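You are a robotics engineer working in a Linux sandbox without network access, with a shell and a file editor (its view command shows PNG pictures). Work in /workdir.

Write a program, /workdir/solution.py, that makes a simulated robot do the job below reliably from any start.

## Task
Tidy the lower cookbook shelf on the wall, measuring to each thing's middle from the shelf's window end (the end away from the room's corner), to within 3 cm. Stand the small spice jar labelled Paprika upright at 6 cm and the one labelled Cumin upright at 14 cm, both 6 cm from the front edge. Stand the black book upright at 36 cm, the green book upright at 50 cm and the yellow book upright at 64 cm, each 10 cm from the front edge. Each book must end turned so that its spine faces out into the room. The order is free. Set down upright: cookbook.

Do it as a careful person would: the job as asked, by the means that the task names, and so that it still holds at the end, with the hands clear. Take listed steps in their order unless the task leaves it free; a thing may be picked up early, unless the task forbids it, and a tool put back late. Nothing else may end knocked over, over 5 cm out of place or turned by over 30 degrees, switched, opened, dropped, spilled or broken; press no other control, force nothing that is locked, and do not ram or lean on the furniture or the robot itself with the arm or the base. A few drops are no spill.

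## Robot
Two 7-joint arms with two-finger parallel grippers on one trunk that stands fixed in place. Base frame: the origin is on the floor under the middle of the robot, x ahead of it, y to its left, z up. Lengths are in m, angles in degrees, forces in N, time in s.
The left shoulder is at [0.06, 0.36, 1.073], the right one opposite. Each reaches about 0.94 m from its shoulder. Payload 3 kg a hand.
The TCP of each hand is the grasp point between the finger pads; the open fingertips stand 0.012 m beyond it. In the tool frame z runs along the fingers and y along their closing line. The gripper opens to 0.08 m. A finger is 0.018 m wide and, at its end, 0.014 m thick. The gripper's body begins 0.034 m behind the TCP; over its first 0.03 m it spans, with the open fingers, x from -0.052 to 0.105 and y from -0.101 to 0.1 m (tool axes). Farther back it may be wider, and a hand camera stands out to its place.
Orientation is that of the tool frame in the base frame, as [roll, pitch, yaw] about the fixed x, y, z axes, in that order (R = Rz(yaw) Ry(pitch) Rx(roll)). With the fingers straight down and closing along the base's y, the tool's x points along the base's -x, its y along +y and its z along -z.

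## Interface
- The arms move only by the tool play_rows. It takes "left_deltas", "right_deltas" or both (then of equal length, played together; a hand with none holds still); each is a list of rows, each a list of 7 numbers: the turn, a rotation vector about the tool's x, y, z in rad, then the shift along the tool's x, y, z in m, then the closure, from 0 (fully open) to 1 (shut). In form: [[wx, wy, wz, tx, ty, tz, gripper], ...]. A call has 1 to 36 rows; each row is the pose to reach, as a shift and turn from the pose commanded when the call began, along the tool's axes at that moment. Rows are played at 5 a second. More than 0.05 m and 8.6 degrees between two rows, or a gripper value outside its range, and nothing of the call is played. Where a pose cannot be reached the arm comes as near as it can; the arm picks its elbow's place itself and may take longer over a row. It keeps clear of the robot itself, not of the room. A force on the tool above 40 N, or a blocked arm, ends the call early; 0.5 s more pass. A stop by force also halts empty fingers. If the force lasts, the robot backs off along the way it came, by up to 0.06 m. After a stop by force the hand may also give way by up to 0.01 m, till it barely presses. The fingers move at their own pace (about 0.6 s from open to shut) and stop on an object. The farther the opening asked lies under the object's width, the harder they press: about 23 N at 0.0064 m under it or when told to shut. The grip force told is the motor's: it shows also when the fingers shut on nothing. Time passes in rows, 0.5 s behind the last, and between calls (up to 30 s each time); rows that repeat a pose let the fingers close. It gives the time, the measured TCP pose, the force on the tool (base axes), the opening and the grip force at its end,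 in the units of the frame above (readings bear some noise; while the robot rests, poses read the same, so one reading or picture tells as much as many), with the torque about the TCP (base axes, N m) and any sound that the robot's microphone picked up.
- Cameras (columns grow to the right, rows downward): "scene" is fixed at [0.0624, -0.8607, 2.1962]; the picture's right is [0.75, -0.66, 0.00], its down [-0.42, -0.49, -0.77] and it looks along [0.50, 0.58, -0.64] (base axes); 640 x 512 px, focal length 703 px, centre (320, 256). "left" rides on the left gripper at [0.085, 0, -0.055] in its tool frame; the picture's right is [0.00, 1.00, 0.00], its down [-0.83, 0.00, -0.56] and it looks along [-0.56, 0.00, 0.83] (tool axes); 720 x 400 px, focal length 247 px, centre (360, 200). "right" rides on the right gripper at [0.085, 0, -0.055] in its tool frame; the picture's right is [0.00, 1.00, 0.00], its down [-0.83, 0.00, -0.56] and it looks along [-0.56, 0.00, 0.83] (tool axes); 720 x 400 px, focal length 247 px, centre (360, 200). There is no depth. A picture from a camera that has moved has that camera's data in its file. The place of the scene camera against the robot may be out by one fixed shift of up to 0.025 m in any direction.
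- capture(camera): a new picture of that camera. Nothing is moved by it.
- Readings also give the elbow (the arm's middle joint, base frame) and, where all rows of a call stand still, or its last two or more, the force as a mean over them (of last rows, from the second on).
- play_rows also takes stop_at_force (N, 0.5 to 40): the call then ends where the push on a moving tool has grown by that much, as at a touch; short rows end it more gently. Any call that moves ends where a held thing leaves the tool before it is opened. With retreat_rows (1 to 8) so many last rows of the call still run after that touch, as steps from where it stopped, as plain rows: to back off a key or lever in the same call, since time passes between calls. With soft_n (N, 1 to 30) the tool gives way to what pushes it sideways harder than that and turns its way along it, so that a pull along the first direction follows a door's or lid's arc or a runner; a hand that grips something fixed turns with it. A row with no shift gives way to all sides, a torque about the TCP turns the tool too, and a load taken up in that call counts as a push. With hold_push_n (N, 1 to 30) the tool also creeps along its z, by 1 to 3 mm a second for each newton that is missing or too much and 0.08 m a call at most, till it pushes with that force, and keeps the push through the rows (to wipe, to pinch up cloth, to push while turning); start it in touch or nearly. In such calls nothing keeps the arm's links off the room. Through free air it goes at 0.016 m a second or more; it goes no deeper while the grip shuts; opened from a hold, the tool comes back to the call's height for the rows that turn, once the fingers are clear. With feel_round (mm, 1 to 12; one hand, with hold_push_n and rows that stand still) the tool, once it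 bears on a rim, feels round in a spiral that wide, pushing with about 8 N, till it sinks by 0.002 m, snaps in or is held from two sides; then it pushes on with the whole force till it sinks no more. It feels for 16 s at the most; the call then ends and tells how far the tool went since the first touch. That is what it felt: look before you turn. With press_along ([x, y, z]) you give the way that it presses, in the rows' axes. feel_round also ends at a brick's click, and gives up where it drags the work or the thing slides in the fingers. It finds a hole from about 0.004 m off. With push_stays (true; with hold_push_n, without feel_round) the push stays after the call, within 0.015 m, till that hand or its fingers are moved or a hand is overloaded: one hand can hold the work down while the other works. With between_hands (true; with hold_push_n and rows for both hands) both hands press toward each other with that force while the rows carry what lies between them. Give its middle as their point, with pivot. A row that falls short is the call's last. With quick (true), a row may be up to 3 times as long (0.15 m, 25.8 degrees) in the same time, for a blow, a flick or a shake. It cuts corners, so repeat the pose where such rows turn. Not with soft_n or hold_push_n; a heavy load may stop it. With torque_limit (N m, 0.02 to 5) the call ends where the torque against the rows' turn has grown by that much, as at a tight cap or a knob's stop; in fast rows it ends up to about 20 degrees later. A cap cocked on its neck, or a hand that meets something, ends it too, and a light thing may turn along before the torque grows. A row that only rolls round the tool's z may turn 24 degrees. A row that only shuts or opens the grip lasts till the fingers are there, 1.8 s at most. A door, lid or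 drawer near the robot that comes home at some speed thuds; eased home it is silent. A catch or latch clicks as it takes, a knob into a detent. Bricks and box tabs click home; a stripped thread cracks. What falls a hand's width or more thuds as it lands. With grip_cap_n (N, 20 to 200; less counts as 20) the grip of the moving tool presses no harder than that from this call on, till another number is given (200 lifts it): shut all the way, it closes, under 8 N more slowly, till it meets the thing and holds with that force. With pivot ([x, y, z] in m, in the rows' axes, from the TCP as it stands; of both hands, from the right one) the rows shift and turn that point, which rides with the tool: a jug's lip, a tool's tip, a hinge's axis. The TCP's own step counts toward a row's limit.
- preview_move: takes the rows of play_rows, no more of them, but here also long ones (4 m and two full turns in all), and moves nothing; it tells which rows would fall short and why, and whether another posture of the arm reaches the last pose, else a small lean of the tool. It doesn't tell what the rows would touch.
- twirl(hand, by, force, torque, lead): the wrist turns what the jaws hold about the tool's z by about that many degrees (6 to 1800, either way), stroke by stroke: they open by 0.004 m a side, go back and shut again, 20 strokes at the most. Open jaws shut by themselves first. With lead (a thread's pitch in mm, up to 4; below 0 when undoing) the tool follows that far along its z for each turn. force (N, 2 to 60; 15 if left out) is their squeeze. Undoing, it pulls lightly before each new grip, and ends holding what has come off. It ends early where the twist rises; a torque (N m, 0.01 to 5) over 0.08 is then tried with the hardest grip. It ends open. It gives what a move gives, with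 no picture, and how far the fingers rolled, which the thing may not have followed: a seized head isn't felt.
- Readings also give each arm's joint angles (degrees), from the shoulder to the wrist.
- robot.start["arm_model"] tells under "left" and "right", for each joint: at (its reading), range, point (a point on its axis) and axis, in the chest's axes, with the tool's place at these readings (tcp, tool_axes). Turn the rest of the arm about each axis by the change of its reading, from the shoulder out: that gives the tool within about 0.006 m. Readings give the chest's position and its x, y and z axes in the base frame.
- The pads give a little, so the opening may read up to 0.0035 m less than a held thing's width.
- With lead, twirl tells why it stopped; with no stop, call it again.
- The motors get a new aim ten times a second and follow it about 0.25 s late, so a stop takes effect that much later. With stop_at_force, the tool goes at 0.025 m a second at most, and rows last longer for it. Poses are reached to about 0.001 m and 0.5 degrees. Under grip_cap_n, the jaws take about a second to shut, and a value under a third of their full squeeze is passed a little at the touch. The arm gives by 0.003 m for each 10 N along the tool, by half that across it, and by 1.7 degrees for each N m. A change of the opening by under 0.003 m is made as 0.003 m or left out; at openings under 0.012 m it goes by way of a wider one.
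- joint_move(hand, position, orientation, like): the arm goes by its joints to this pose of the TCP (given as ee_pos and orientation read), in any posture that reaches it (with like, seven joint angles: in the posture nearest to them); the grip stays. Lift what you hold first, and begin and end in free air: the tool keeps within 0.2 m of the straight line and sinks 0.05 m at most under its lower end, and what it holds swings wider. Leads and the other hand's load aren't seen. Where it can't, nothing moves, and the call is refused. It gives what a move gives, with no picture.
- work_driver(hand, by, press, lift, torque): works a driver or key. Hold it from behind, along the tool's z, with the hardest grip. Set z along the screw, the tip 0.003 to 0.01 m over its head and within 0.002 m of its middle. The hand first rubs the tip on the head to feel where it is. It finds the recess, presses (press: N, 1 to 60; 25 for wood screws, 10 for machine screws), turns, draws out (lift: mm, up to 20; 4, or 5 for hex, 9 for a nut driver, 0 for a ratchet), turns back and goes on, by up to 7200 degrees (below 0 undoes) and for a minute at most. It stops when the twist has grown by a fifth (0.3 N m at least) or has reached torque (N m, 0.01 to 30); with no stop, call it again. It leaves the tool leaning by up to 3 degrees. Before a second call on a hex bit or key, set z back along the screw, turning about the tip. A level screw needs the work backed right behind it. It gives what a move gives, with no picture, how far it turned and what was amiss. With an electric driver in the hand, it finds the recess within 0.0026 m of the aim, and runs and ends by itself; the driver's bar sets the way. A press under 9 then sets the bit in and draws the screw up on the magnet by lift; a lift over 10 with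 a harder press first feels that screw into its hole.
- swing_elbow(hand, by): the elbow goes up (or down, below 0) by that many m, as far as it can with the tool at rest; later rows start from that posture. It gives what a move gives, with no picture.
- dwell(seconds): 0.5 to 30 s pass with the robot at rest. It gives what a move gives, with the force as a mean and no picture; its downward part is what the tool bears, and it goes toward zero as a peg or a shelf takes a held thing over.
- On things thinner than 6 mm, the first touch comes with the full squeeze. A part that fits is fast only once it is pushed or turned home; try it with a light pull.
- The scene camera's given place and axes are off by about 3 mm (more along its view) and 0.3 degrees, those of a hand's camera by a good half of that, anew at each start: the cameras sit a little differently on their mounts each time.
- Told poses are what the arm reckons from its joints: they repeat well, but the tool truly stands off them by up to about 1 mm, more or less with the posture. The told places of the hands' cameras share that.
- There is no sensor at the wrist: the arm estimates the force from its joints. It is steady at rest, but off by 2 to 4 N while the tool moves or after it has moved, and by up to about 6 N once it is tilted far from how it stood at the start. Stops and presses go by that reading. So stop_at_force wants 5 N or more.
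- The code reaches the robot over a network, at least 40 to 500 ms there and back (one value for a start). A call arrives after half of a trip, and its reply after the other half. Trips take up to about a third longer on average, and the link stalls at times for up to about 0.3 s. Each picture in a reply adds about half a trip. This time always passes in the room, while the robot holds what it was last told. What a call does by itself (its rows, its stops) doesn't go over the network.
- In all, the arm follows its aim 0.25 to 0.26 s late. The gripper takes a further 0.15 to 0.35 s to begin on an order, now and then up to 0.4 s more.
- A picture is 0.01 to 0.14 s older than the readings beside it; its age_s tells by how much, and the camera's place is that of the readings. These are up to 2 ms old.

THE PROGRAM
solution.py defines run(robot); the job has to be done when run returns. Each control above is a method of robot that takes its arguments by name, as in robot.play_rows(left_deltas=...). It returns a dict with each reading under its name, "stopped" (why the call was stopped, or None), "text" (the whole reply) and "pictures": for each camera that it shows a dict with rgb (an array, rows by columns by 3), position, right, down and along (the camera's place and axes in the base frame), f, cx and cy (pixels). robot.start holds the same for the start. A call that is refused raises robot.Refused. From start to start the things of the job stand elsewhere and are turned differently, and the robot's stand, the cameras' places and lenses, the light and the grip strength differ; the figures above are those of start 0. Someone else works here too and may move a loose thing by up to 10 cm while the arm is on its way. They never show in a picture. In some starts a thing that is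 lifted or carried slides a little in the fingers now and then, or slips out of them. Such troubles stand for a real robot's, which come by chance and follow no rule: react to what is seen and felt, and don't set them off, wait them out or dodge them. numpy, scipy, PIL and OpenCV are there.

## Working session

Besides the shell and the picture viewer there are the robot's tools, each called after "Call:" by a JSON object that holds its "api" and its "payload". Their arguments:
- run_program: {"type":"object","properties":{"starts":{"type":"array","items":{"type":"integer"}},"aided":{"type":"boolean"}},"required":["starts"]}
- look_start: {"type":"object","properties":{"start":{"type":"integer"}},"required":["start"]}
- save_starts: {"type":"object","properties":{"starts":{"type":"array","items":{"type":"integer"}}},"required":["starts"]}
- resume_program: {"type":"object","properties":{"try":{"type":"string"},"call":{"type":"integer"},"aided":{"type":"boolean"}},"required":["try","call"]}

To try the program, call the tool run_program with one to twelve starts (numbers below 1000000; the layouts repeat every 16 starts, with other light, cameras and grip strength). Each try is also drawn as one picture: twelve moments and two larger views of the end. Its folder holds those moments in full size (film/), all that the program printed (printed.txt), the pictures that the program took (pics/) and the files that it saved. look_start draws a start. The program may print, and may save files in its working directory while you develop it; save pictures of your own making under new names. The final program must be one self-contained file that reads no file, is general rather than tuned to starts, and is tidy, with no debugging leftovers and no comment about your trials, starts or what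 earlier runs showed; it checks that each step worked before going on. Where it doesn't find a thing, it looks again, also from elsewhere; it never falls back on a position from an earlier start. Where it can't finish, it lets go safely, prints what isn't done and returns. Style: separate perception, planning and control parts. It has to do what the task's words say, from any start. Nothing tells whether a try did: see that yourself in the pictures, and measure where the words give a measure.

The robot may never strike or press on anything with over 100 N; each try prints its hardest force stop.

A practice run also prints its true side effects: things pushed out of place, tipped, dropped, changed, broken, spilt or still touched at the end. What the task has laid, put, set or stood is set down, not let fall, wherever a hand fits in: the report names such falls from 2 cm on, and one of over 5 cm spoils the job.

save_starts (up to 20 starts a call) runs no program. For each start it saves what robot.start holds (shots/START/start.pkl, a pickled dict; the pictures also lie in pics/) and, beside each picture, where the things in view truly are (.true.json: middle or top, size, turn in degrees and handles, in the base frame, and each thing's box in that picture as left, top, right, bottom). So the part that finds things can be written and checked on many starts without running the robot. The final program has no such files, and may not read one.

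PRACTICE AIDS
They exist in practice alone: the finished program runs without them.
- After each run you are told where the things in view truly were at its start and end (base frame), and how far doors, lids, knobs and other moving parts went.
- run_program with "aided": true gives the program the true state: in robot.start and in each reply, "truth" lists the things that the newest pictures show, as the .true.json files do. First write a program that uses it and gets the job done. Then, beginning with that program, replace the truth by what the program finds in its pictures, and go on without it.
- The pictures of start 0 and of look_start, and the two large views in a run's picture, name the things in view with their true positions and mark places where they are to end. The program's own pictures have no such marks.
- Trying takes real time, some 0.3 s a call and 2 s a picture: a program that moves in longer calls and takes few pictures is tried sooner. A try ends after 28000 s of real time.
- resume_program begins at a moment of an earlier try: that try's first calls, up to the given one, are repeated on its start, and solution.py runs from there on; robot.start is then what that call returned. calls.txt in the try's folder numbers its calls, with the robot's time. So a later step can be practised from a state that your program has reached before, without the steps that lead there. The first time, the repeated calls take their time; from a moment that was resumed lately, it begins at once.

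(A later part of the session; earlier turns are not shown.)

```bash
cd /workdir; ls; cat dev/build.sh; wc -l src/*; ls runs 2>/dev/null | tail -20
```

```text
dev
pics
runs
shots
solution.py
src
start0
view
#!/bin/sh
cd /workdir
python3 - "$@" <<'PY'
import sys
parts=[open(f'src/{n}.py').read().strip() for n in ('a_model','b_see','c_plan','d_control')]
s='\n\n\n'.join(parts)+'\n'
if 'dev' in sys.argv: s+=open('dev/trace.py').read()
open('solution.py','w').write(s)
PY
  139 src/a_model.py
  416 src/b_see.py
  534 src/c_plan.py
  301 src/d_control.py
 1390 total
017_start210
017_start211
022_start16
022_start211
022_start29
022_start310
022_start312
022_start320
022_start323
022_start337
022_start340
022_start343
022_start352
022_start365
023_start200
023_start204
023_start205
023_start211
023_start337
023_start365
```

```bash
cd /workdir; cat src/a_model.py src/d_control.py
```

```text
"""Tidy the lower cookbook shelf: two spice jars and three books go to their places.

Things are described in the shelf frame: its origin is the corner of the shelf's top at the
window end of the front edge, x runs to the wall, y along the shelf and z up.
"""
import itertools
from dataclasses import dataclass, replace

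import cv2
import numpy as np
from scipy.ndimage import map_coordinates
from scipy.spatial.transform import Rotation

# ======================================================================================
# The job and the room (metres)
# ======================================================================================

SHELF_DEPTH, SHELF_LENGTH, SHELF_THICKNESS = 0.22, 0.88, 0.018
SHELF_HEIGHT = 1.16      # of the lower shelf's top above the floor
SHELF_SPACING = 0.36     # from the lower shelf's top to the upper one's
HANDS = ("left", "right")


def other_hand(hand):
    return HANDS[1 - HANDS.index(hand)]


@dataclass(frozen=True, eq=False)
class Thing:
    """A jar or a book. Its frame sits in its middle, z up; a book's spine faces along -x."""
    name: str
    is_jar: bool
    size: tuple
    colour: str
    goal: tuple              # (from the front edge, from the window end)
    pose: np.ndarray = None

    @property
    def half(self):
        return np.array(self.size) / 2

    def at(self, pose):
        return replace(self, pose=pose)

    def standing(self, x, y, yaw=0.0):
        """The pose of this thing when it stands on the shelf at that place."""
        return transform((x, y, self.half[2]), turn(yaw=yaw))


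THINGS = (
    Thing("paprika jar", True, (0.044, 0.044, 0.102), "red", (0.06, 0.06)),
    Thing("cumin jar", True, (0.044, 0.044, 0.102), "green", (0.06, 0.14)),
    Thing("black book", False, (0.16, 0.036, 0.20), "black", (0.10, 0.36)),
    Thing("green book", False, (0.15, 0.034, 0.21), "green", (0.10, 0.50)),
    Thing("yellow book", False, (0.17, 0.036, 0.22), "yellow", (0.10, 0.64)),
)


# ======================================================================================
# Geometry
# ======================================================================================

def turn(roll=0.0, pitch=0.0, yaw=0.0):
    return Rotation.from_euler("xyz", (roll, pitch, yaw), degrees=True).as_matrix()


def transform(position=(0, 0, 0), rotation=np.eye(3)):
    pose = np.eye(4)
    pose[:3, :3], pose[:3, 3] = rotation, position
    return pose


def shifted(pose, by):
    return transform(by) @ pose


def apply(pose, points):
    """Points (..., n, 3) carried by one pose or by a stack of poses."""
    return points @ np.swapaxes(pose[..., :3, :3], -1, -2) + pose[..., None, :3, 3]


def unit(vectors):
    return vectors / np.maximum(np.linalg.norm(vectors, axis=-1, keepdims=True), 1e-12)


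def heading(pose):
    return np.degrees(np.arctan2(pose[1, 0], pose[0, 0]))


def apart(pose, other):
    return np.linalg.norm(pose[:3, 3] - other[:3, 3])


def grid(*axes):
    return np.stack(np.meshgrid(*axes, indexing="ij"), -1).reshape(-1, len(axes))


def interpolate(waypoints, step, angle_step):
    """Poses along straight lines through the waypoints, the first waypoint included."""
    poses = [waypoints[0]]
    for a, b in zip(waypoints, waypoints[1:]):
        shift = b[:3, 3] - a[:3, 3]
        spin = Rotation.from_matrix(b[:3, :3] @ a[:3, :3].T).as_rotvec()
        count = max(1.0, np.linalg.norm(shift) / step, np.degrees(np.linalg.norm(spin)) / angle_step)
        shares = np.linspace(0, 1, int(np.ceil(count - 1e-6)) + 1)[1:]
        rotations = Rotation.from_rotvec(shares[:, None] * spin).as_matrix() @ a[:3, :3]
        poses += [transform(a[:3, 3] + s * shift, r) for s, r in zip(shares, rotations)]
    return np.array(poses)


def box_surface(low, high, spacing):
    """Points all over the surface of a box."""
    low, high = np.array(low, float), np.array(high, float)
    counts = np.ceil((high - low) / spacing).astype(int) + 1
    points = grid(*(np.linspace(a, b, n) for a, b, n in zip(low, high, counts)))
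    return points[(np.isclose(points, low) | np.isclose(points, high)).any(1)]


def box_distance(points, half):
    outside = np.abs(points) - half
    return np.linalg.norm(np.maximum(outside, 0), axis=-1) + np.minimum(outside.max(-1), 0)


def thing_distance(points, thing):
    local = (points - thing.pose[:3, 3]) @ thing.pose[:3, :3]
    if thing.is_jar:
        return box_distance(np.stack([np.hypot(local[..., 0], local[..., 1]), local[..., 2]], -1),
                            thing.half[1:])
    return box_distance(local, thing.half)


def skin(thing):
    """Points on the surface of a thing, in its own frame."""
    if not thing.is_jar:
        return box_surface(-thing.half, thing.half, 0.018)
    angle, z = grid(np.linspace(0, 2 * np.pi, 16, endpoint=False), np.linspace(-1, 1, 6)).T
    return np.stack([np.cos(angle), np.sin(angle), z], -1) * thing.half


# ======================================================================================
# Control
# ======================================================================================

ROWS_PER_CALL = 34
MOST_ROUNDS = 40
# Where along the shelf a hand's camera stands and where it looks: when parked, and when searching.
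WATCH = {"left": (0.72, 0.6), "right": (0.1, 0.25)}
SEARCH = (("right", 0.36, 0.4), ("left", 0.52, 0.5), ("right", -0.04, 0.2), ("left", 0.84, 0.7))


class Trouble(Exception):
    """A step did not work, but the job can go on after a new look."""


class Stuck(Exception):
    """The job cannot go on."""


class Body:
    """The robot's controls and its latest readings, in the base frame."""

    def __init__(self, robot, arms):
        self.robot, self.arms, self.reading = robot, arms, robot.start
        self.aims = {hand: self.opening(hand) for hand in HANDS}

    def tool(self, hand):
        return transform(self.reading[f"{hand}_ee_pos"], turn(*self.reading[f"{hand}_orientation"]))

    def opening(self, hand):
        return self.reading[f"{hand}_grip_width"]

    def holds(self, hand, width):
        return self.aims[hand] == 0 and abs(self.opening(hand) - width) < 0.005

    def postures(self):
        return {hand: np.radians(self.reading[f"{hand}_joint angles"]) for hand in HANDS}

    def _view(self, picture):
        return View(picture, np.vstack([self.arms[hand].cover(posture, self.tool(hand), self.opening(hand))
                                        for hand, posture in self.postures().items()]))

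    def first_views(self):
        return [self._view(picture) for picture in self.robot.start["pictures"].values()]

    def view(self, camera):
        return self._view(self._call("capture", camera=camera)["pictures"][camera])

    def _call(self, control, **arguments):
        try:
            return getattr(self.robot, control)(**arguments)
        except self.robot.Refused as refusal:
            raise Trouble(f"{control} was refused: {refusal}") from refusal

    def _rows(self, hand, tools):
        steps = np.linalg.inv(self.tool(hand)) @ tools
        closure = np.full(len(steps), np.clip(1 - self.aims[hand] / FULL_OPENING, 0, 1))
        rows = np.column_stack([Rotation.from_matrix(steps[:, :3, :3]).as_rotvec(), steps[:, :3, 3], closure])
        return {f"{hand}_deltas": rows.tolist()}

    def can_follow(self, hand, waypoints):
        tools = interpolate([self.tool(hand), *waypoints], 0.06, 15)[1:ROWS_PER_CALL]
        return "every row is in reach" in self._call("preview_move", **self._rows(hand, tools))["text"]

    def glide(self, hand, waypoints, force=None, step=0.012, angle_step=4):
        """Follows straight lines through the waypoints. Returns why it stopped early, or None."""
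        tools = interpolate([self.tool(hand), *waypoints], step, angle_step)[1:]
        guard = {"stop_at_force": force} if force else {}
        for part in np.array_split(tools, -(-len(tools) // ROWS_PER_CALL)):
            self.reading = self._call("play_rows", **self._rows(hand, part), **guard)
            if self.reading["stopped"]:
                return self.reading["stopped"]
        return f"the {hand} hand fell short" if apart(self.tool(hand), tools[-1]) > 0.008 else None

    def set_fingers(self, hand, opening):
        self.aims[hand] = opening
        self.reading = self._call("play_rows", **self._rows(hand, np.array([self.tool(hand)] * 3)))


class Tidier:
    """Does the job: look, choose a move, make it, check it. Poses are in the shelf frame."""

    def __init__(self, robot):
        self.planner = Planner(robot.start)
        self.body = Body(robot, self.planner.arms)
        self.world = World({thing.name: thing for thing in THINGS}, {thing.name for thing in THINGS})
        self.parked = {}         # the posture in which each hand last watched the shelf
        self.focus = None        # the thing for whose sake the last move was made
        self.placings = []       # a thing's name for each time that it was taken to its place
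        self.surveyed = False    # whether nothing has happened since the last full look
        self.alarms = []         # things that seemed to have moved since the last finished move
        self.setbacks = 0        # troubles since the last finished move

    # ---- moving a hand

    def tool(self, hand):
        return np.linalg.inv(self.world.shelf) @ self.body.tool(hand)

    def glide(self, hand, waypoints, **limits):
        if stopped := self.body.glide(hand, self.world.shelf @ np.array(waypoints), **limits):
            raise Trouble(stopped)

    def travel(self, plan):
        """Takes an empty hand through free air, as long as the arm keeps to the planned postures."""
        arm = self.planner.arms[plan.hand]
        for leg in np.array_split(plan.postures, -(-len(plan.postures) // 8)):
            if stopped := self.body.glide(plan.hand, arm.tool(leg), step=0.04, angle_step=8):
                raise Trouble(stopped)
            if np.abs(self.body.postures()[plan.hand] - leg[-1]).max() > 0.3:
                raise Trouble(f"the {plan.hand} arm took another posture")

    def withdraw(self, hand):
        if apply(self.tool(hand), ROUGH_HAND.points(FULL_OPENING))[:, 0].max() > -STANDOFF / 2:
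            self.glide(hand, way_out(self.tool(hand))[1:], force=10)

    def go_and_look(self, hand, eye_y, aim_y):
        self.withdraw(hand)
        plans = self.planner.views(hand, eye_y, aim_y, self.world, self.body.postures())
        if not plans:
            raise Trouble(f"the {hand} hand finds no way to its viewpoint")
        self.travel(plans[0])

    def is_parked(self, hand):
        return hand in self.parked and np.abs(self.body.postures()[hand] - self.parked[hand]).max() < 0.1

    def park(self, hand):
        if not self.is_parked(hand):
            self.go_and_look(hand, *WATCH[hand])
            self.parked[hand] = self.body.postures()[hand]

    # ---- looking

    def find_shelf(self):
        """Finds the shelf roughly. Where that fails, the hands draw back and look to either side."""
        if self.world.find_shelf(self.body.first_views()):
            return
        for yaw in (30, -60):
            for hand in HANDS:
                tool = self.body.tool(hand)
                aside = transform(tool[:3, 3] - (0.03, 0, 0), turn(yaw=yaw) @ tool[:3, :3])
                self.body.glide(hand, [aside], force=10)
            if self.world.find_shelf([self.body.view(camera) for camera in HANDS + ("scene",)]):
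                return
        raise Stuck("the shelf is not to be seen")

    def survey(self):
        """Both hands stand back and everything is measured, from more places if something is missing."""
        for hand in sorted(HANDS, key=lambda hand: -self.tool(hand)[0, 3]):
            self.park(hand)
        views = [self.body.view(hand) for hand in HANDS]
        if not self.world.known() and not self.world.find_shelf(views):
            self.parked.clear()
            raise Trouble("the shelf is not where it seemed to be")
        self.world.survey(views)
        for hand, eye_y, aim_y in SEARCH:
            if self.world.lost:
                self.go_and_look(hand, eye_y, aim_y)
                self.world.survey(views + [self.body.view(hand)])
                self.park(hand)
        if self.world.lost:
            raise Stuck("not found standing on the shelf: " + ", ".join(sorted(self.world.lost)))
        self.surveyed = True

    def watch(self, hand, but):
        """Makes sure that the other things have stayed put. Returns the hand's own view."""
        views = {camera: self.body.view(camera) for camera in HANDS}
        for thing in self.world.known(but):
            if self.alarms.count(thing.name) < 2 and self.world.stirred(views.values(), thing.name):
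                self.alarms.append(thing.name)
                raise Trouble(f"the {thing.name} seems to have moved")
        return views[hand]

    def aim(self, hand, route):
        """Looks at the thing from close by, and fits the route to where it is."""
        name = route.thing.name
        if not self.world.align([self.watch(hand, but=name)], name, within=0.018 + 0.004 * self.setbacks):
            raise Trouble(f"the {name} is not where it was")
        settled = replace(route, thing=self.world.things[name]).settled(self.world.known(but=name))
        if settled is None:
            raise Trouble(f"there is no room to move the {name} that way")
        return settled[0]

    # ---- handling a thing

    def reach(self, hand, route):
        """Brings the open fingers round the thing. Returns the route as fitted on the way."""
        route = self.aim(hand, route)
        self.body.set_fingers(hand, route.openings[0])
        if not self.body.can_follow(hand, self.world.shelf @ np.array(route.waypoints())):
            raise Trouble(f"the {hand} arm cannot follow the route")
        self.glide(hand, route.entry[:2])
        route = self.aim(hand, route)
        self.glide(hand, route.entry[1:], force=9)
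        if self.world.stirred([self.body.view(hand)], route.thing.name):
            raise Trouble(f"the {route.thing.name} is not between the fingers")
        return route

    def check_grip(self, hand, thing):
        if not self.body.holds(hand, thing.size[1]):
            raise Trouble(f"the {thing.name} is not in the grip")

    def carry(self, hand, route):
        """Grips the thing, lifts it a little and takes it over its place, leg by leg."""
        self.body.set_fingers(hand, 0.0)
        self.check_grip(hand, route.thing)
        self.glide(hand, route.carry[1:2], step=0.004)
        tools = interpolate(route.carry[1:-1], 0.02, 6)
        for leg in np.array_split(tools, -(-len(tools) // 7)):
            self.check_grip(hand, route.thing)
            self.glide(hand, leg, force=14)
            self.world.put(route.thing.at(self.tool(hand) @ np.linalg.inv(route.grip)))
            self.watch(hand, but=route.thing.name)

    def set_down(self, hand, route):
        """Lowers what the hand holds till the shelf bears it, and lets go."""
        if self.body.holds(hand, route.thing.size[1]):
            landing = self.world.shelf @ route.landing(self.tool(hand))
            self.body.glide(hand, [landing], force=7 if route.thing.is_jar else 18)
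        self.world.put(route.left_at(self.tool(hand)))
        if self.body.opening(hand) > 0.003:
            self.body.set_fingers(hand, max(route.openings[2], self.body.opening(hand) + 0.012))

    def push(self, hand, route):
        try:
            self.glide(hand, route.carry, force=22)
        finally:
            self.world.put(route.left_at(self.tool(hand)))

    def move(self, plan):
        hand, name = plan.hand, plan.route.thing.name
        self.surveyed = False
        self.travel(plan)
        route = self.reach(hand, plan.route)
        if isinstance(route, Push):
            self.push(hand, route)
        else:
            try:
                self.carry(hand, route)
            finally:
                self.set_down(hand, route)
        self.withdraw(hand)
        if not self.world.align([self.watch(hand, but=name)], name, within=0.025):
            raise Trouble(f"the {name} does not stand where it was set down")
        if in_place(route.thing.at(route.target)):
            self.placings.append(name)
        self.alarms, self.setbacks = [], 0

    # ---- the whole job

    def undone(self):
        """What is not in its place. A thing that was placed twice is left there if it is good enough."""
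        return [name for name, thing in self.world.things.items() if name in self.world.lost
                or not in_place(thing, FAIRLY_PLACED if self.placings.count(name) > 1 else WELL_PLACED)]

    def advance(self):
        """Makes the next move, or first parks the hand that would be in its way."""
        names = sorted(self.undone(), key=lambda name: name != self.focus)
        found = self.planner.next_moves(names, self.world, self.body.postures(), self.parked)
        if not found and self.surveyed and self.setbacks >= 2:
            raise Stuck("there is no safe way to move what is left")
        if not found:
            raise Trouble("no move was found")
        self.focus, plans = found
        plan = plans[max(0, self.setbacks - 1) % len(plans)]
        if self.is_parked(other_hand(plan.hand)):
            self.move(plan)
        else:
            self.park(other_hand(plan.hand))

    def work(self):
        self.find_shelf()
        in_doubt = True
        for _ in range(MOST_ROUNDS):
            try:
                if in_doubt or not self.undone():
                    self.survey()
                    in_doubt = False
                    if not self.undone():
                        return
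                self.advance()
            except Trouble as trouble:
                print(f"Looking again: {trouble}")
                in_doubt, self.setbacks = True, self.setbacks + 1
        raise Stuck("too many attempts")

    def stand_clear(self):
        for hand in HANDS if self.world.shelf is not None else ():
            try:
                self.withdraw(hand)
            except Trouble as trouble:
                print(f"The {hand} hand could not draw back: {trouble}")


def run(robot):
    tidier = Tidier(robot)
    try:
        tidier.work()
        print("Done: both jars and all three books stand in their places.")
    except (Stuck, Trouble) as reason:
        tidier.stand_clear()
        print(f"Stopped, as {reason}. Not in place: {', '.join(tidier.undone()) or 'nothing known'}.")
```

```bash
cd /workdir; cat src/b_see.py
```

```text
# ======================================================================================
# Perception
# ======================================================================================

# How well each colour goes with each kind of surface, from 0 (if not named) to 1.
SURFACES = {
    "room": {"pale": 0.9, "wood": 0.7, "black": 0.5, "yellow": 0.3, "green": 0.1, "red": 0.2},
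    "wall": {"pale": 1.0, "black": 0.4, "wood": 0.2, "yellow": 0.2},
    "board": {"wood": 1.0, "black": 0.4, "red": 0.1, "yellow": 0.1},
    "pages": {"pale": 1.0, "black": 0.5, "green": 0.4, "yellow": 0.5, "wood": 0.2},
    "black cover": {"black": 1.0, "pale": 0.3, "green": 0.3},
    "green cover": {"green": 1.0, "black": 0.4, "pale": 0.3, "yellow": 0.3},
    "yellow cover": {"yellow": 1.0, "black": 0.3, "pale": 0.3, "wood": 0.3, "red": 0.3},
    "black title": {"black": 1.0, "pale": 1.0},
    "green title": {"green": 1.0, "pale": 1.0, "black": 0.4, "yellow": 0.3},
    "yellow title": {"yellow": 1.0, "wood": 0.9, "black": 0.9, "pale": 0.3},
    "red lid": {"red": 1.0, "black": 0.2},
    "green lid": {"green": 1.0, "black": 0.3},
    "red glass": {"red": 1.0, "pale": 0.8, "yellow": 0.6, "wood": 0.4, "black": 0.4},
    "green glass": {"wood": 0.9, "pale": 0.9, "yellow": 0.8, "black": 0.5},
}
LID_HEIGHT = 0.023
WALL_TINT, WALL_LEVEL = (1.13, 1.0, 0.81), 160
FAIR_MATCH, GOOD_MATCH = 0.3, 0.55       # the share of a cover or lid that shows its colour
BOARD_MATCH = 0.4        # by how much wood must outweigh wall where the shelf is taken to be
STAYING = 3000           # pixels of evidence that it takes to move an estimate by a metre
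SQUARENESS = 12          # and to turn a book by a degree
WALL_SHADE = 0.004       # the strip of the board that is lost in the shade at the wall


def white_balanced(rgb):
    """The picture, smoothed and brought to the usual tint of the walls, and how bright it is for them."""
    image = cv2.GaussianBlur(rgb.astype(np.float32), (0, 0), 0.7)
    red, green, blue = cv2.split(image)
    pale = image[(blue > 0.53 * green) & (green > 0.6 * red) & (red > 0.45 * np.percentile(red, 95))]
    unclipped = pale[pale[:, 0] < 240]
    if len(unclipped) < 2000:
        return image, 1.0
    tint = np.median(unclipped / unclipped[:, 1:2], axis=0)
    return image * np.float32(WALL_TINT / tint), float(np.median(pale[:, 1])) / WALL_LEVEL


def colour_shares(rgb):
    """How much each pixel looks like each colour, from 0 to 1. Ratios make it proof against shade."""
    def ramp(value, none, full):
        return np.clip((value - none) / (full - none), 0, 1)

    image, exposure = white_balanced(rgb)
    r, g, b = cv2.split(np.log(image + 8))
    warm, sunny, level = r - g, g - b, np.maximum(r, g)
    light = level - np.float32(np.log(exposure))
    dark = ramp(light, 4.7, 4.1)
    inky = np.maximum(dark, ramp(light - 2.5 * (warm - sunny), 4.9, 4.45))     # black covers are reddish
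    green = ramp(warm - 0.3 * sunny * dark, 0.02, -0.16) * ramp(sunny, 0.0, 0.15)
    red = ramp(warm - sunny, 0.4, 0.8)
    orange = ramp(warm - 0.29 * sunny + 0.12 * np.maximum(level - 4.5, 0), 0.21, 0.29)   # bright wood yellows
    vivid = sunny - 0.16 * dark
    wood, yellow = orange * ramp(vivid, 0.3, 0.6), (1 - orange) * ramp(vivid, 0.4, 0.65)
    rest, dull = (1 - green) * (1 - red), 1 - wood - yellow
    return {"green": green, "red": red, "wood": rest * wood, "yellow": rest * yellow,
            "black": rest * dull * inky, "pale": rest * dull * (1 - inky)}


def prism(outline, bottom, top):
    """The sides and the top of an upright prism, as quads that run anticlockwise seen from outside."""
    low, high = (np.column_stack([outline, np.full(len(outline), z)]) for z in (bottom, top))
    sides = np.stack([low, np.roll(low, -1, 0), np.roll(high, -1, 0), high], 1)
    return sides, np.array([high[[i, i + 1, -i - 2, -i - 1]] for i in range(len(outline) // 2 - 1)])


def block(low, high):
    (x0, y0, z0), (x1, y1, z1) = low, high
    return prism([(x0, y0), (x1, y0), (x1, y1), (x0, y1)], z0, z1)


def surfaces(thing):
    """A thing's quads in its own frame, by kind of surface. All but the last kind show its colour."""
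    if not thing.is_jar:
        (front, fore_edge, back, spine), (top,) = block(-thing.half, thing.half)
        margins = [spine * (1, 0.2, 1) + (0, side * thing.half[1], 0) for side in (-0.8, 0.8)]
        return {f"{thing.colour} cover": np.array([front, back, *margins]),
                f"{thing.colour} title": np.array([spine * (1, 0.6, 1)]), "pages": np.array([top, fore_edge])}
    angles = np.linspace(0, 2 * np.pi, 10, endpoint=False)
    ring, top = thing.half[0] * np.column_stack([np.cos(angles), np.sin(angles)]), thing.half[2]
    return {f"{thing.colour} lid": np.vstack(prism(ring, top - LID_HEIGHT, top)),
            f"{thing.colour} glass": prism(ring, -top, top - LID_HEIGHT)[0]}


BOARD_QUADS = np.vstack(block((0, 0, -SHELF_THICKNESS), (SHELF_DEPTH - WALL_SHADE, SHELF_LENGTH, 0)))
WALL_QUADS = block((SHELF_DEPTH, -0.2, 0), (1, SHELF_LENGTH + 0.2, 0.3))[0][[3]]


class View:
    """One picture. Quads and points are given to it in the base frame."""

    def __init__(self, picture, balls):
        self.height, self.width = picture["rgb"].shape[:2]
        self.eye = np.array(picture["position"])
        self.axes = np.array([picture[name] for name in ("right", "down", "along")])
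        self.focal, self.centre = picture["f"], np.array([picture["cx"], picture["cy"]])
        self.shares = colour_shares(picture["rgb"])
        self.fits = {name: sum(weight * self.shares[colour] for colour, weight in colours.items())
                     for name, colours in SURFACES.items()}
        self.clear = self._clear_of(balls)

    def _clear_of(self, balls):
        """1 where none of the balls (x, y, z, radius) that cover the robot is in the way."""
        rows, columns = self.height // 4, self.width // 4
        pixels = 4 * grid(np.arange(rows), np.arange(columns))[:, ::-1] + 2
        rays = unit(np.column_stack([(pixels - self.centre) / self.focal, np.ones(len(pixels))])) @ self.axes
        offsets = balls[:, :3] - self.eye
        ranges = np.linalg.norm(offsets, axis=1)
        outside = ranges > balls[:, 3]
        margins = (np.arccos(np.clip(rays @ unit(offsets[outside]).T, -1, 1))
                   - np.arcsin(balls[outside, 3] / ranges[outside])).min(1, initial=1.0)
        return (cv2.resize(margins.reshape(rows, columns), (self.width, self.height)) > 0).astype(np.float32)

    def sample(self, image, points):
        """The image's values where the points appear, 0 for those out of view."""
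        local = (points - self.eye) @ self.axes.T
        column, row = np.moveaxis(local[..., :2] / np.maximum(local[..., 2:], 1e-3) * self.focal + self.centre, -1, 0)
        inside = (column >= 0) & (column < self.width) & (row >= 0) & (row < self.height)
        return inside * image[(row * inside).astype(int), (column * inside).astype(int)]

    def _scanlines(self, quads, most):
        """Cuts the quads that face the camera into level strips: (quad, row, left, right, height)."""
        corners = (quads.reshape(-1, 4, 3) - self.eye) @ self.axes.T
        edges = np.cross(np.roll(corners, -1, 1), corners)
        depths = corners[..., 2]
        rows = corners[..., 1] / np.maximum(depths, 1e-6) * self.focal + self.centre[1]
        before = depths.min(1) > 0
        first = np.clip(np.where(before, rows.min(1), 0), 0, self.height)
        last = np.clip(np.where(before, rows.max(1), self.height), 0, self.height)
        shown = np.flatnonzero(((edges[:, 0] * corners[:, 2]).sum(1) > 0) & (last > first) & (depths.max(1) > 0))
        count = int(min(most, (last - first)[shown].max(initial=0) + 1))
        heights = (last - first)[shown, None] / count
        rows = first[shown, None] + heights * (np.arange(count) + 0.5)
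        a, b, c = edges[shown].transpose(2, 1, 0)[..., None]
        crossing = self.centre[0] - (b * (rows - self.centre[1]) + c * self.focal) / np.where(a == 0, -1e-12, a)
        left = np.clip(np.where(a > 0, crossing, 0).max(0), 0, self.width)
        right = np.clip(np.where(a > 0, self.width, crossing).min(0), left, self.width)
        return shown, rows, left, right, heights

    def mask(self, quads, margin=0):
        mask = np.zeros((self.height, self.width), np.uint8)
        for rows, left, right in zip(*self._scanlines(quads, self.height)[1:4]):
            outline = np.column_stack([np.append(left, right), np.tile(rows, 2)])[np.tile(right > left, 2)]
            if len(outline):
                cv2.fillConvexPoly(mask, cv2.convexHull(outline.astype(np.int32)), 1)
        return cv2.dilate(mask, np.ones((2 * margin + 1,) * 2, np.uint8)) > 0

    def tabulate(self, evidence):
        """Running sums along the rows of an image, as total() wants them."""
        return np.pad(np.cumsum(evidence * self.clear, 1, dtype=np.float32), ((0, 0), (1, 0)))

    def total(self, table, quads, most=400):
        """The sum of a tabulated image over the quads, for each of a stack of sets of quads."""
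        shown, rows, left, right, heights = self._scanlines(quads, most)
        at_left, at_right = (map_coordinates(table, [rows - 0.5, ends], order=1, mode="nearest")
                             for ends in (left, right))
        return np.bincount(shown // quads.shape[1], ((at_right - at_left) * heights).sum(1), len(quads))


def placed(poses, quads):
    """The quads at each of a stack of poses."""
    return apply(poses[..., None, :, :], quads)


def upright_poses(settings):
    """Poses for rows of (x, y, z, yaw)."""
    poses = np.tile(np.eye(4), (len(settings), 1, 1))
    poses[:, :3, :3] = Rotation.from_euler("z", settings[:, 3:], degrees=True).as_matrix()
    poses[:, :3, 3] = settings[:, :3]
    return poses


def setting_of(pose):
    return np.append(pose[:3, 3], heading(pose))


def climb(score, setting, steps, levels=3):
    """The nearest peak of a score over (x, y, z, yaw), and its height. A step of 0 stays put."""
    strides = ([0, -1, 1, -2, 2], [0, -1, 1, -2, 2], [0, -1, 1], [0, -1, 1])
    moves = grid(*(step * np.array(stride) if step else [0] for step, stride in zip(steps, strides)))
    for _ in range(levels):
        for _ in range(10):
            scores = score(setting + moves)
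            setting = setting + moves[scores.argmax()]
            if scores.argmax() == 0:
                break
        moves = moves / 2.5
    return setting, scores.max()


def search_shelf(views):
    """The pose, among all within reach, at which a wooden board best stands out from pale walls."""
    along = [(x, y, side, 0) for y in np.linspace(0.04, SHELF_LENGTH - 0.04, 9)
             for x, side in ((0, -1), (SHELF_DEPTH, 1))]
    ends = [(x, y, 0, side) for x in np.linspace(0.04, SHELF_DEPTH - 0.04, 5)
            for y, side in ((0, -1), (SHELF_LENGTH, 1))]
    x, y, across, beyond = np.array(along + ends).T
    inner = np.column_stack([x - 0.035 * across, y - 0.035 * beyond, 0 * x])
    outer = np.column_stack([np.minimum(x + 0.045 * across, SHELF_DEPTH), y + 0.045 * beyond, 0.045 * (across > 0)])
    ahead, aside, yaw = grid(np.arange(0.35, 0.95, 0.025), np.arange(-0.9, 0.1, 0.025), np.arange(-75, 76, 3)).T
    cos, sin = np.cos(np.radians(yaw)), np.sin(np.radians(yaw))
    poses = upright_poses(np.column_stack([cos * ahead - sin * aside, sin * ahead + cos * aside,
                                           np.full(len(yaw), SHELF_HEIGHT), yaw]))
    scores = np.zeros(len(poses))
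    for view, height in itertools.product(views, (0, SHELF_SPACING)):
        if view.eye[2] > SHELF_HEIGHT + height + 0.1:
            wood, pale = (cv2.blur(view.shares[colour] * view.clear, (7, 7)) for colour in ("wood", "pale"))
            scores += (view.sample(wood, apply(poses, inner + (0, 0, height)))
                       * view.sample(pale, apply(poses, outer + (0, 0, height)))).mean(1)
    return poses[scores.argmax()]


def fit_shelf(views, pose):
    """The shelf's pose near a guess, and how much of the board there is wood rather than wall."""
    tables = [view.tabulate(view.shares["wood"] - view.shares["pale"]) for view in views]
    middle = transform((SHELF_DEPTH / 2, SHELF_LENGTH / 2, 0))
    quads = BOARD_QUADS - middle[:3, 3]

    def score(settings):
        return sum(view.total(table, placed(upright_poses(settings), quads)) for view, table in zip(views, tables))

    setting, best = climb(score, setting_of(pose @ middle), (0.012, 0.012, 0, 1.5), levels=5)
    pose = upright_poses(setting[None])[0] @ np.linalg.inv(middle)
    area = sum(view.total(view.tabulate(view.shares["wood"] + view.shares["pale"]),
                          placed(pose[None], BOARD_QUADS))[0] for view in views)
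    return pose, best / (area + 500)


class Evidence:
    """What one view says about where a thing stands, given the shelf and the other things."""

    def __init__(self, view, shelf, thing, others):
        self.view, self.shelf, self.thing, self.others = view, shelf, thing, others
        self.surfaces = surfaces(thing)
        self.eye = apply(np.linalg.inv(shelf), view.eye[None])[0]
        rival = view.fits["room"]
        for kind, quads in (("wall", WALL_QUADS), ("board", BOARD_QUADS)):
            rival = np.where(view.mask(placed(shelf, quads)), view.fits[kind], rival)
        self.outlines = []
        for other in others:
            masks = {kind: view.mask(placed(shelf @ other.pose, quads), margin=2)
                     for kind, quads in surfaces(other).items()}
            for kind, mask in masks.items():
                rival = np.where(mask, np.maximum(rival, view.fits[kind]), rival)
            self.outlines.append(np.logical_or.reduce(list(masks.values())))
        own = view.shares[thing.colour]
        self.gains = {kind: np.minimum(view.fits[kind] - rival, own) for kind in self.surfaces}
        self.tables = {}

    def _hiders(self, settings):
        """For each setting, one bit for each other thing that stands nearer to the camera."""
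        bits = np.zeros(len(settings), int)
        for i, other in enumerate(self.others):
            x, y = other.pose[:2, 3]
            beside = np.abs(settings[:, 1] - y) > 0.8 * (other.half[1] + self.thing.half[1])
            nearer = np.abs(settings[:, 1] - self.eye[1]) > abs(y - self.eye[1])
            bits += np.where(beside, nearer, settings[:, 0] > x) << i
        return bits

    def _unhidden(self, bits):
        hidden = [outline for i, outline in enumerate(self.outlines) if bits >> i & 1]
        return ~np.logical_or.reduce(hidden) if hidden else np.ones_like(self.view.clear)

    def gain(self, settings, most):
        """How many more pixels are explained with the thing at each setting than without it."""
        poses, hiders = self.shelf @ upright_poses(settings), self._hiders(settings)
        gain = np.zeros(len(settings))
        for bits, (kind, quads) in itertools.product(np.unique(hiders), self.surfaces.items()):
            if (bits, kind) not in self.tables:
                self.tables[bits, kind] = self.view.tabulate(self.gains[kind] * self._unhidden(bits))
            gain[hiders == bits] += self.view.total(self.tables[bits, kind], placed(poses[hiders == bits], quads), most)
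        return gain

    def verdict(self, setting):
        """How much of its cover or lid is in view at a setting, and how much of that has its colour.
        Both are counted in spines, or lids, seen face on; the latter also in pixels."""
        pose = self.shelf @ upright_poses(setting[None])
        quads = placed(pose, np.vstack(list(self.surfaces.values())[:-1]))
        unhidden = self._unhidden(self._hiders(setting[None])[0])
        face = self.thing.size[1] * (LID_HEIGHT if self.thing.is_jar else self.thing.size[2])
        offset = pose[0, :3, 3] - self.view.eye
        stretch = max(unit(offset) @ self.view.axes[2], 0.4) ** -3     # toward the picture's edge
        pixels = face * stretch * (self.view.focal / np.linalg.norm(offset)) ** 2
        seen, coloured = (self.view.total(self.view.tabulate(image), quads)[0]
                          for image in (unhidden, unhidden * self.view.shares[self.thing.colour]))
        return np.array([seen / pixels, coloured / pixels, coloured])


@dataclass(frozen=True, eq=False)
class Sighting:
    pose: np.ndarray
    gain: float              # pixels that it explains
    sight: float             # how much of it is in view: 1 for a spine, or a lid, seen face on
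    match: float             # the share of that which has the thing's colour
    novelty: float           # the share of that again which nothing else accounts for

    def convinces(self, match=GOOD_MATCH):
        return self.sight > 0.5 and self.match > match


class Finder:
    """Looks for one standing thing in some views."""

    def __init__(self, views, shelf, thing, others):
        self.thing = thing
        self.evidence = [Evidence(view, shelf, thing, others) for view in views]

    def gain(self, settings, most=400):
        return sum(evidence.gain(settings, most) for evidence in self.evidence)

    def at(self, pose):
        setting = setting_of(pose)
        sight, matching, pixels = sum(evidence.verdict(setting) for evidence in self.evidence)
        gain = self.gain(setting[None])[0]
        return Sighting(pose, gain, sight, matching / max(sight, 1e-6), gain / max(pixels, 1))

    def near(self, pose, turning):
        """The best sighting near a pose. As far as the views can't tell, it is there and square."""
        spine = transform((0 if self.thing.is_jar else -self.thing.half[0], 0, 0))
        guess = setting_of(pose @ spine)

        def score(settings):
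            middles = (upright_poses(settings) @ np.linalg.inv(spine))[:, :3, 3]
            doubt = STAYING * np.linalg.norm((settings - guess)[:, :2], axis=1) + SQUARENESS * np.abs(settings[:, 3])
            return self.gain(np.column_stack([middles, settings[:, 3]])) - doubt

        best, _ = climb(score, guess, (0.006, 0.003, 0, 3 if turning and not self.thing.is_jar else 0))
        return self.at(upright_poses(best[None])[0] @ np.linalg.inv(spine))

    def anywhere(self, count=3, between=(0, SHELF_LENGTH)):
        """Sightings at the most promising places on the shelf, or on a stretch of it."""
        half = self.thing.half
        settings = grid(np.arange(half[0] - 0.02, SHELF_DEPTH - half[0] + 0.01, 0.012),
                        np.arange(*np.clip(between, 0.01, SHELF_LENGTH), 0.012), half[2:],
                        [0] if self.thing.is_jar else np.arange(-60, 61, 12))
        gains, found = self.gain(settings, most=6), []
        while len(found) < count and gains.max() > 0:
            best = settings[gains.argmax()]
            found.append(self.near(upright_poses(best[None])[0], turning=True))
            gains[np.linalg.norm((settings - best) * (1, 1, 0, 0.001), axis=1) < 0.03] = 0
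        return found


@dataclass(eq=False)
class World:
    """Where the shelf and the things are, as far as the pictures tell."""
    things: dict
    lost: set                # names of things not seen yet, or not seen where they were
    shelf: np.ndarray = None

    def known(self, but=None):
        return [thing for name, thing in self.things.items() if name != but and thing.pose is not None]

    def put(self, thing):
        self.things[thing.name] = thing

    def supposing(self, name, place):
        """A copy of the world in which one thing stands at another place."""
        thing = self.things[name]
        return replace(self, things={**self.things, name: thing.at(thing.standing(*place))})

    def _finder(self, views, name):
        others = [other for other in self.known(but=name) if other.name not in self.lost]
        return Finder(views, self.shelf, self.things[name], others)

    def find_shelf(self, views):
        """Finds the shelf, or measures it anew. Returns whether the views show it."""
        pose, match = (None, 0.0) if self.shelf is None else fit_shelf(views, self.shelf)
        if match < BOARD_MATCH:
            pose, match = fit_shelf(views, search_shelf(views))
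        if match >= BOARD_MATCH:
            self.shelf = pose
        return match >= BOARD_MATCH

    def survey(self, views):
        """Finds all things in wide views. As they hide each other, it takes two passes."""
        best = {}
        for name in 2 * [thing.name for thing in sorted(THINGS, key=lambda thing: thing.is_jar)]:
            finder, last_pose = self._finder(views, name), self.things[name].pose
            sightings = finder.anywhere() + ([] if last_pose is None else [finder.near(last_pose, turning=True)])
            best[name] = max((s for s in sightings if s.convinces(FAIR_MATCH)), default=None,
                             key=lambda s: s.gain - SQUARENESS * abs(heading(s.pose)))
            if best[name] is None:
                self.lost.add(name)
            else:
                self.lost.discard(name)
                self.put(self.things[name].at(best[name].pose))
        self.lost |= {name for name, sighting in best.items() if sighting and not sighting.convinces()}

    def align(self, views, name, within):
        """Corrects a thing's place by a close view. Returns whether it was within that distance."""
        thing = self.things[name]
        sighting = self._finder(views, name).near(thing.pose, turning=False)
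        if not sighting.convinces() or apart(sighting.pose, thing.pose) > within:
            return False
        self.put(thing.at(sighting.pose))
        return True

    def stirred(self, views, name):
        """Whether the views show that a thing is no longer where it was."""
        thing, finder = self.things[name], self._finder(views, name)
        here = finder.at(thing.pose)
        if here.sight > 1 and here.match < 0.35:
            return True
        if here.sight > 1:
            sightings = [finder.near(thing.pose, turning=False)]
        elif here.sight * here.match < 0.25:
            sightings = finder.anywhere(1, between=thing.pose[1, 3] + np.array([-0.11, 0.11]))
        else:
            return False
        return any(there.convinces() and there.novelty > 0.5 and here.gain < 0.6 * there.gain
                   and apart(there.pose, thing.pose) > 0.02 for there in sightings)
```

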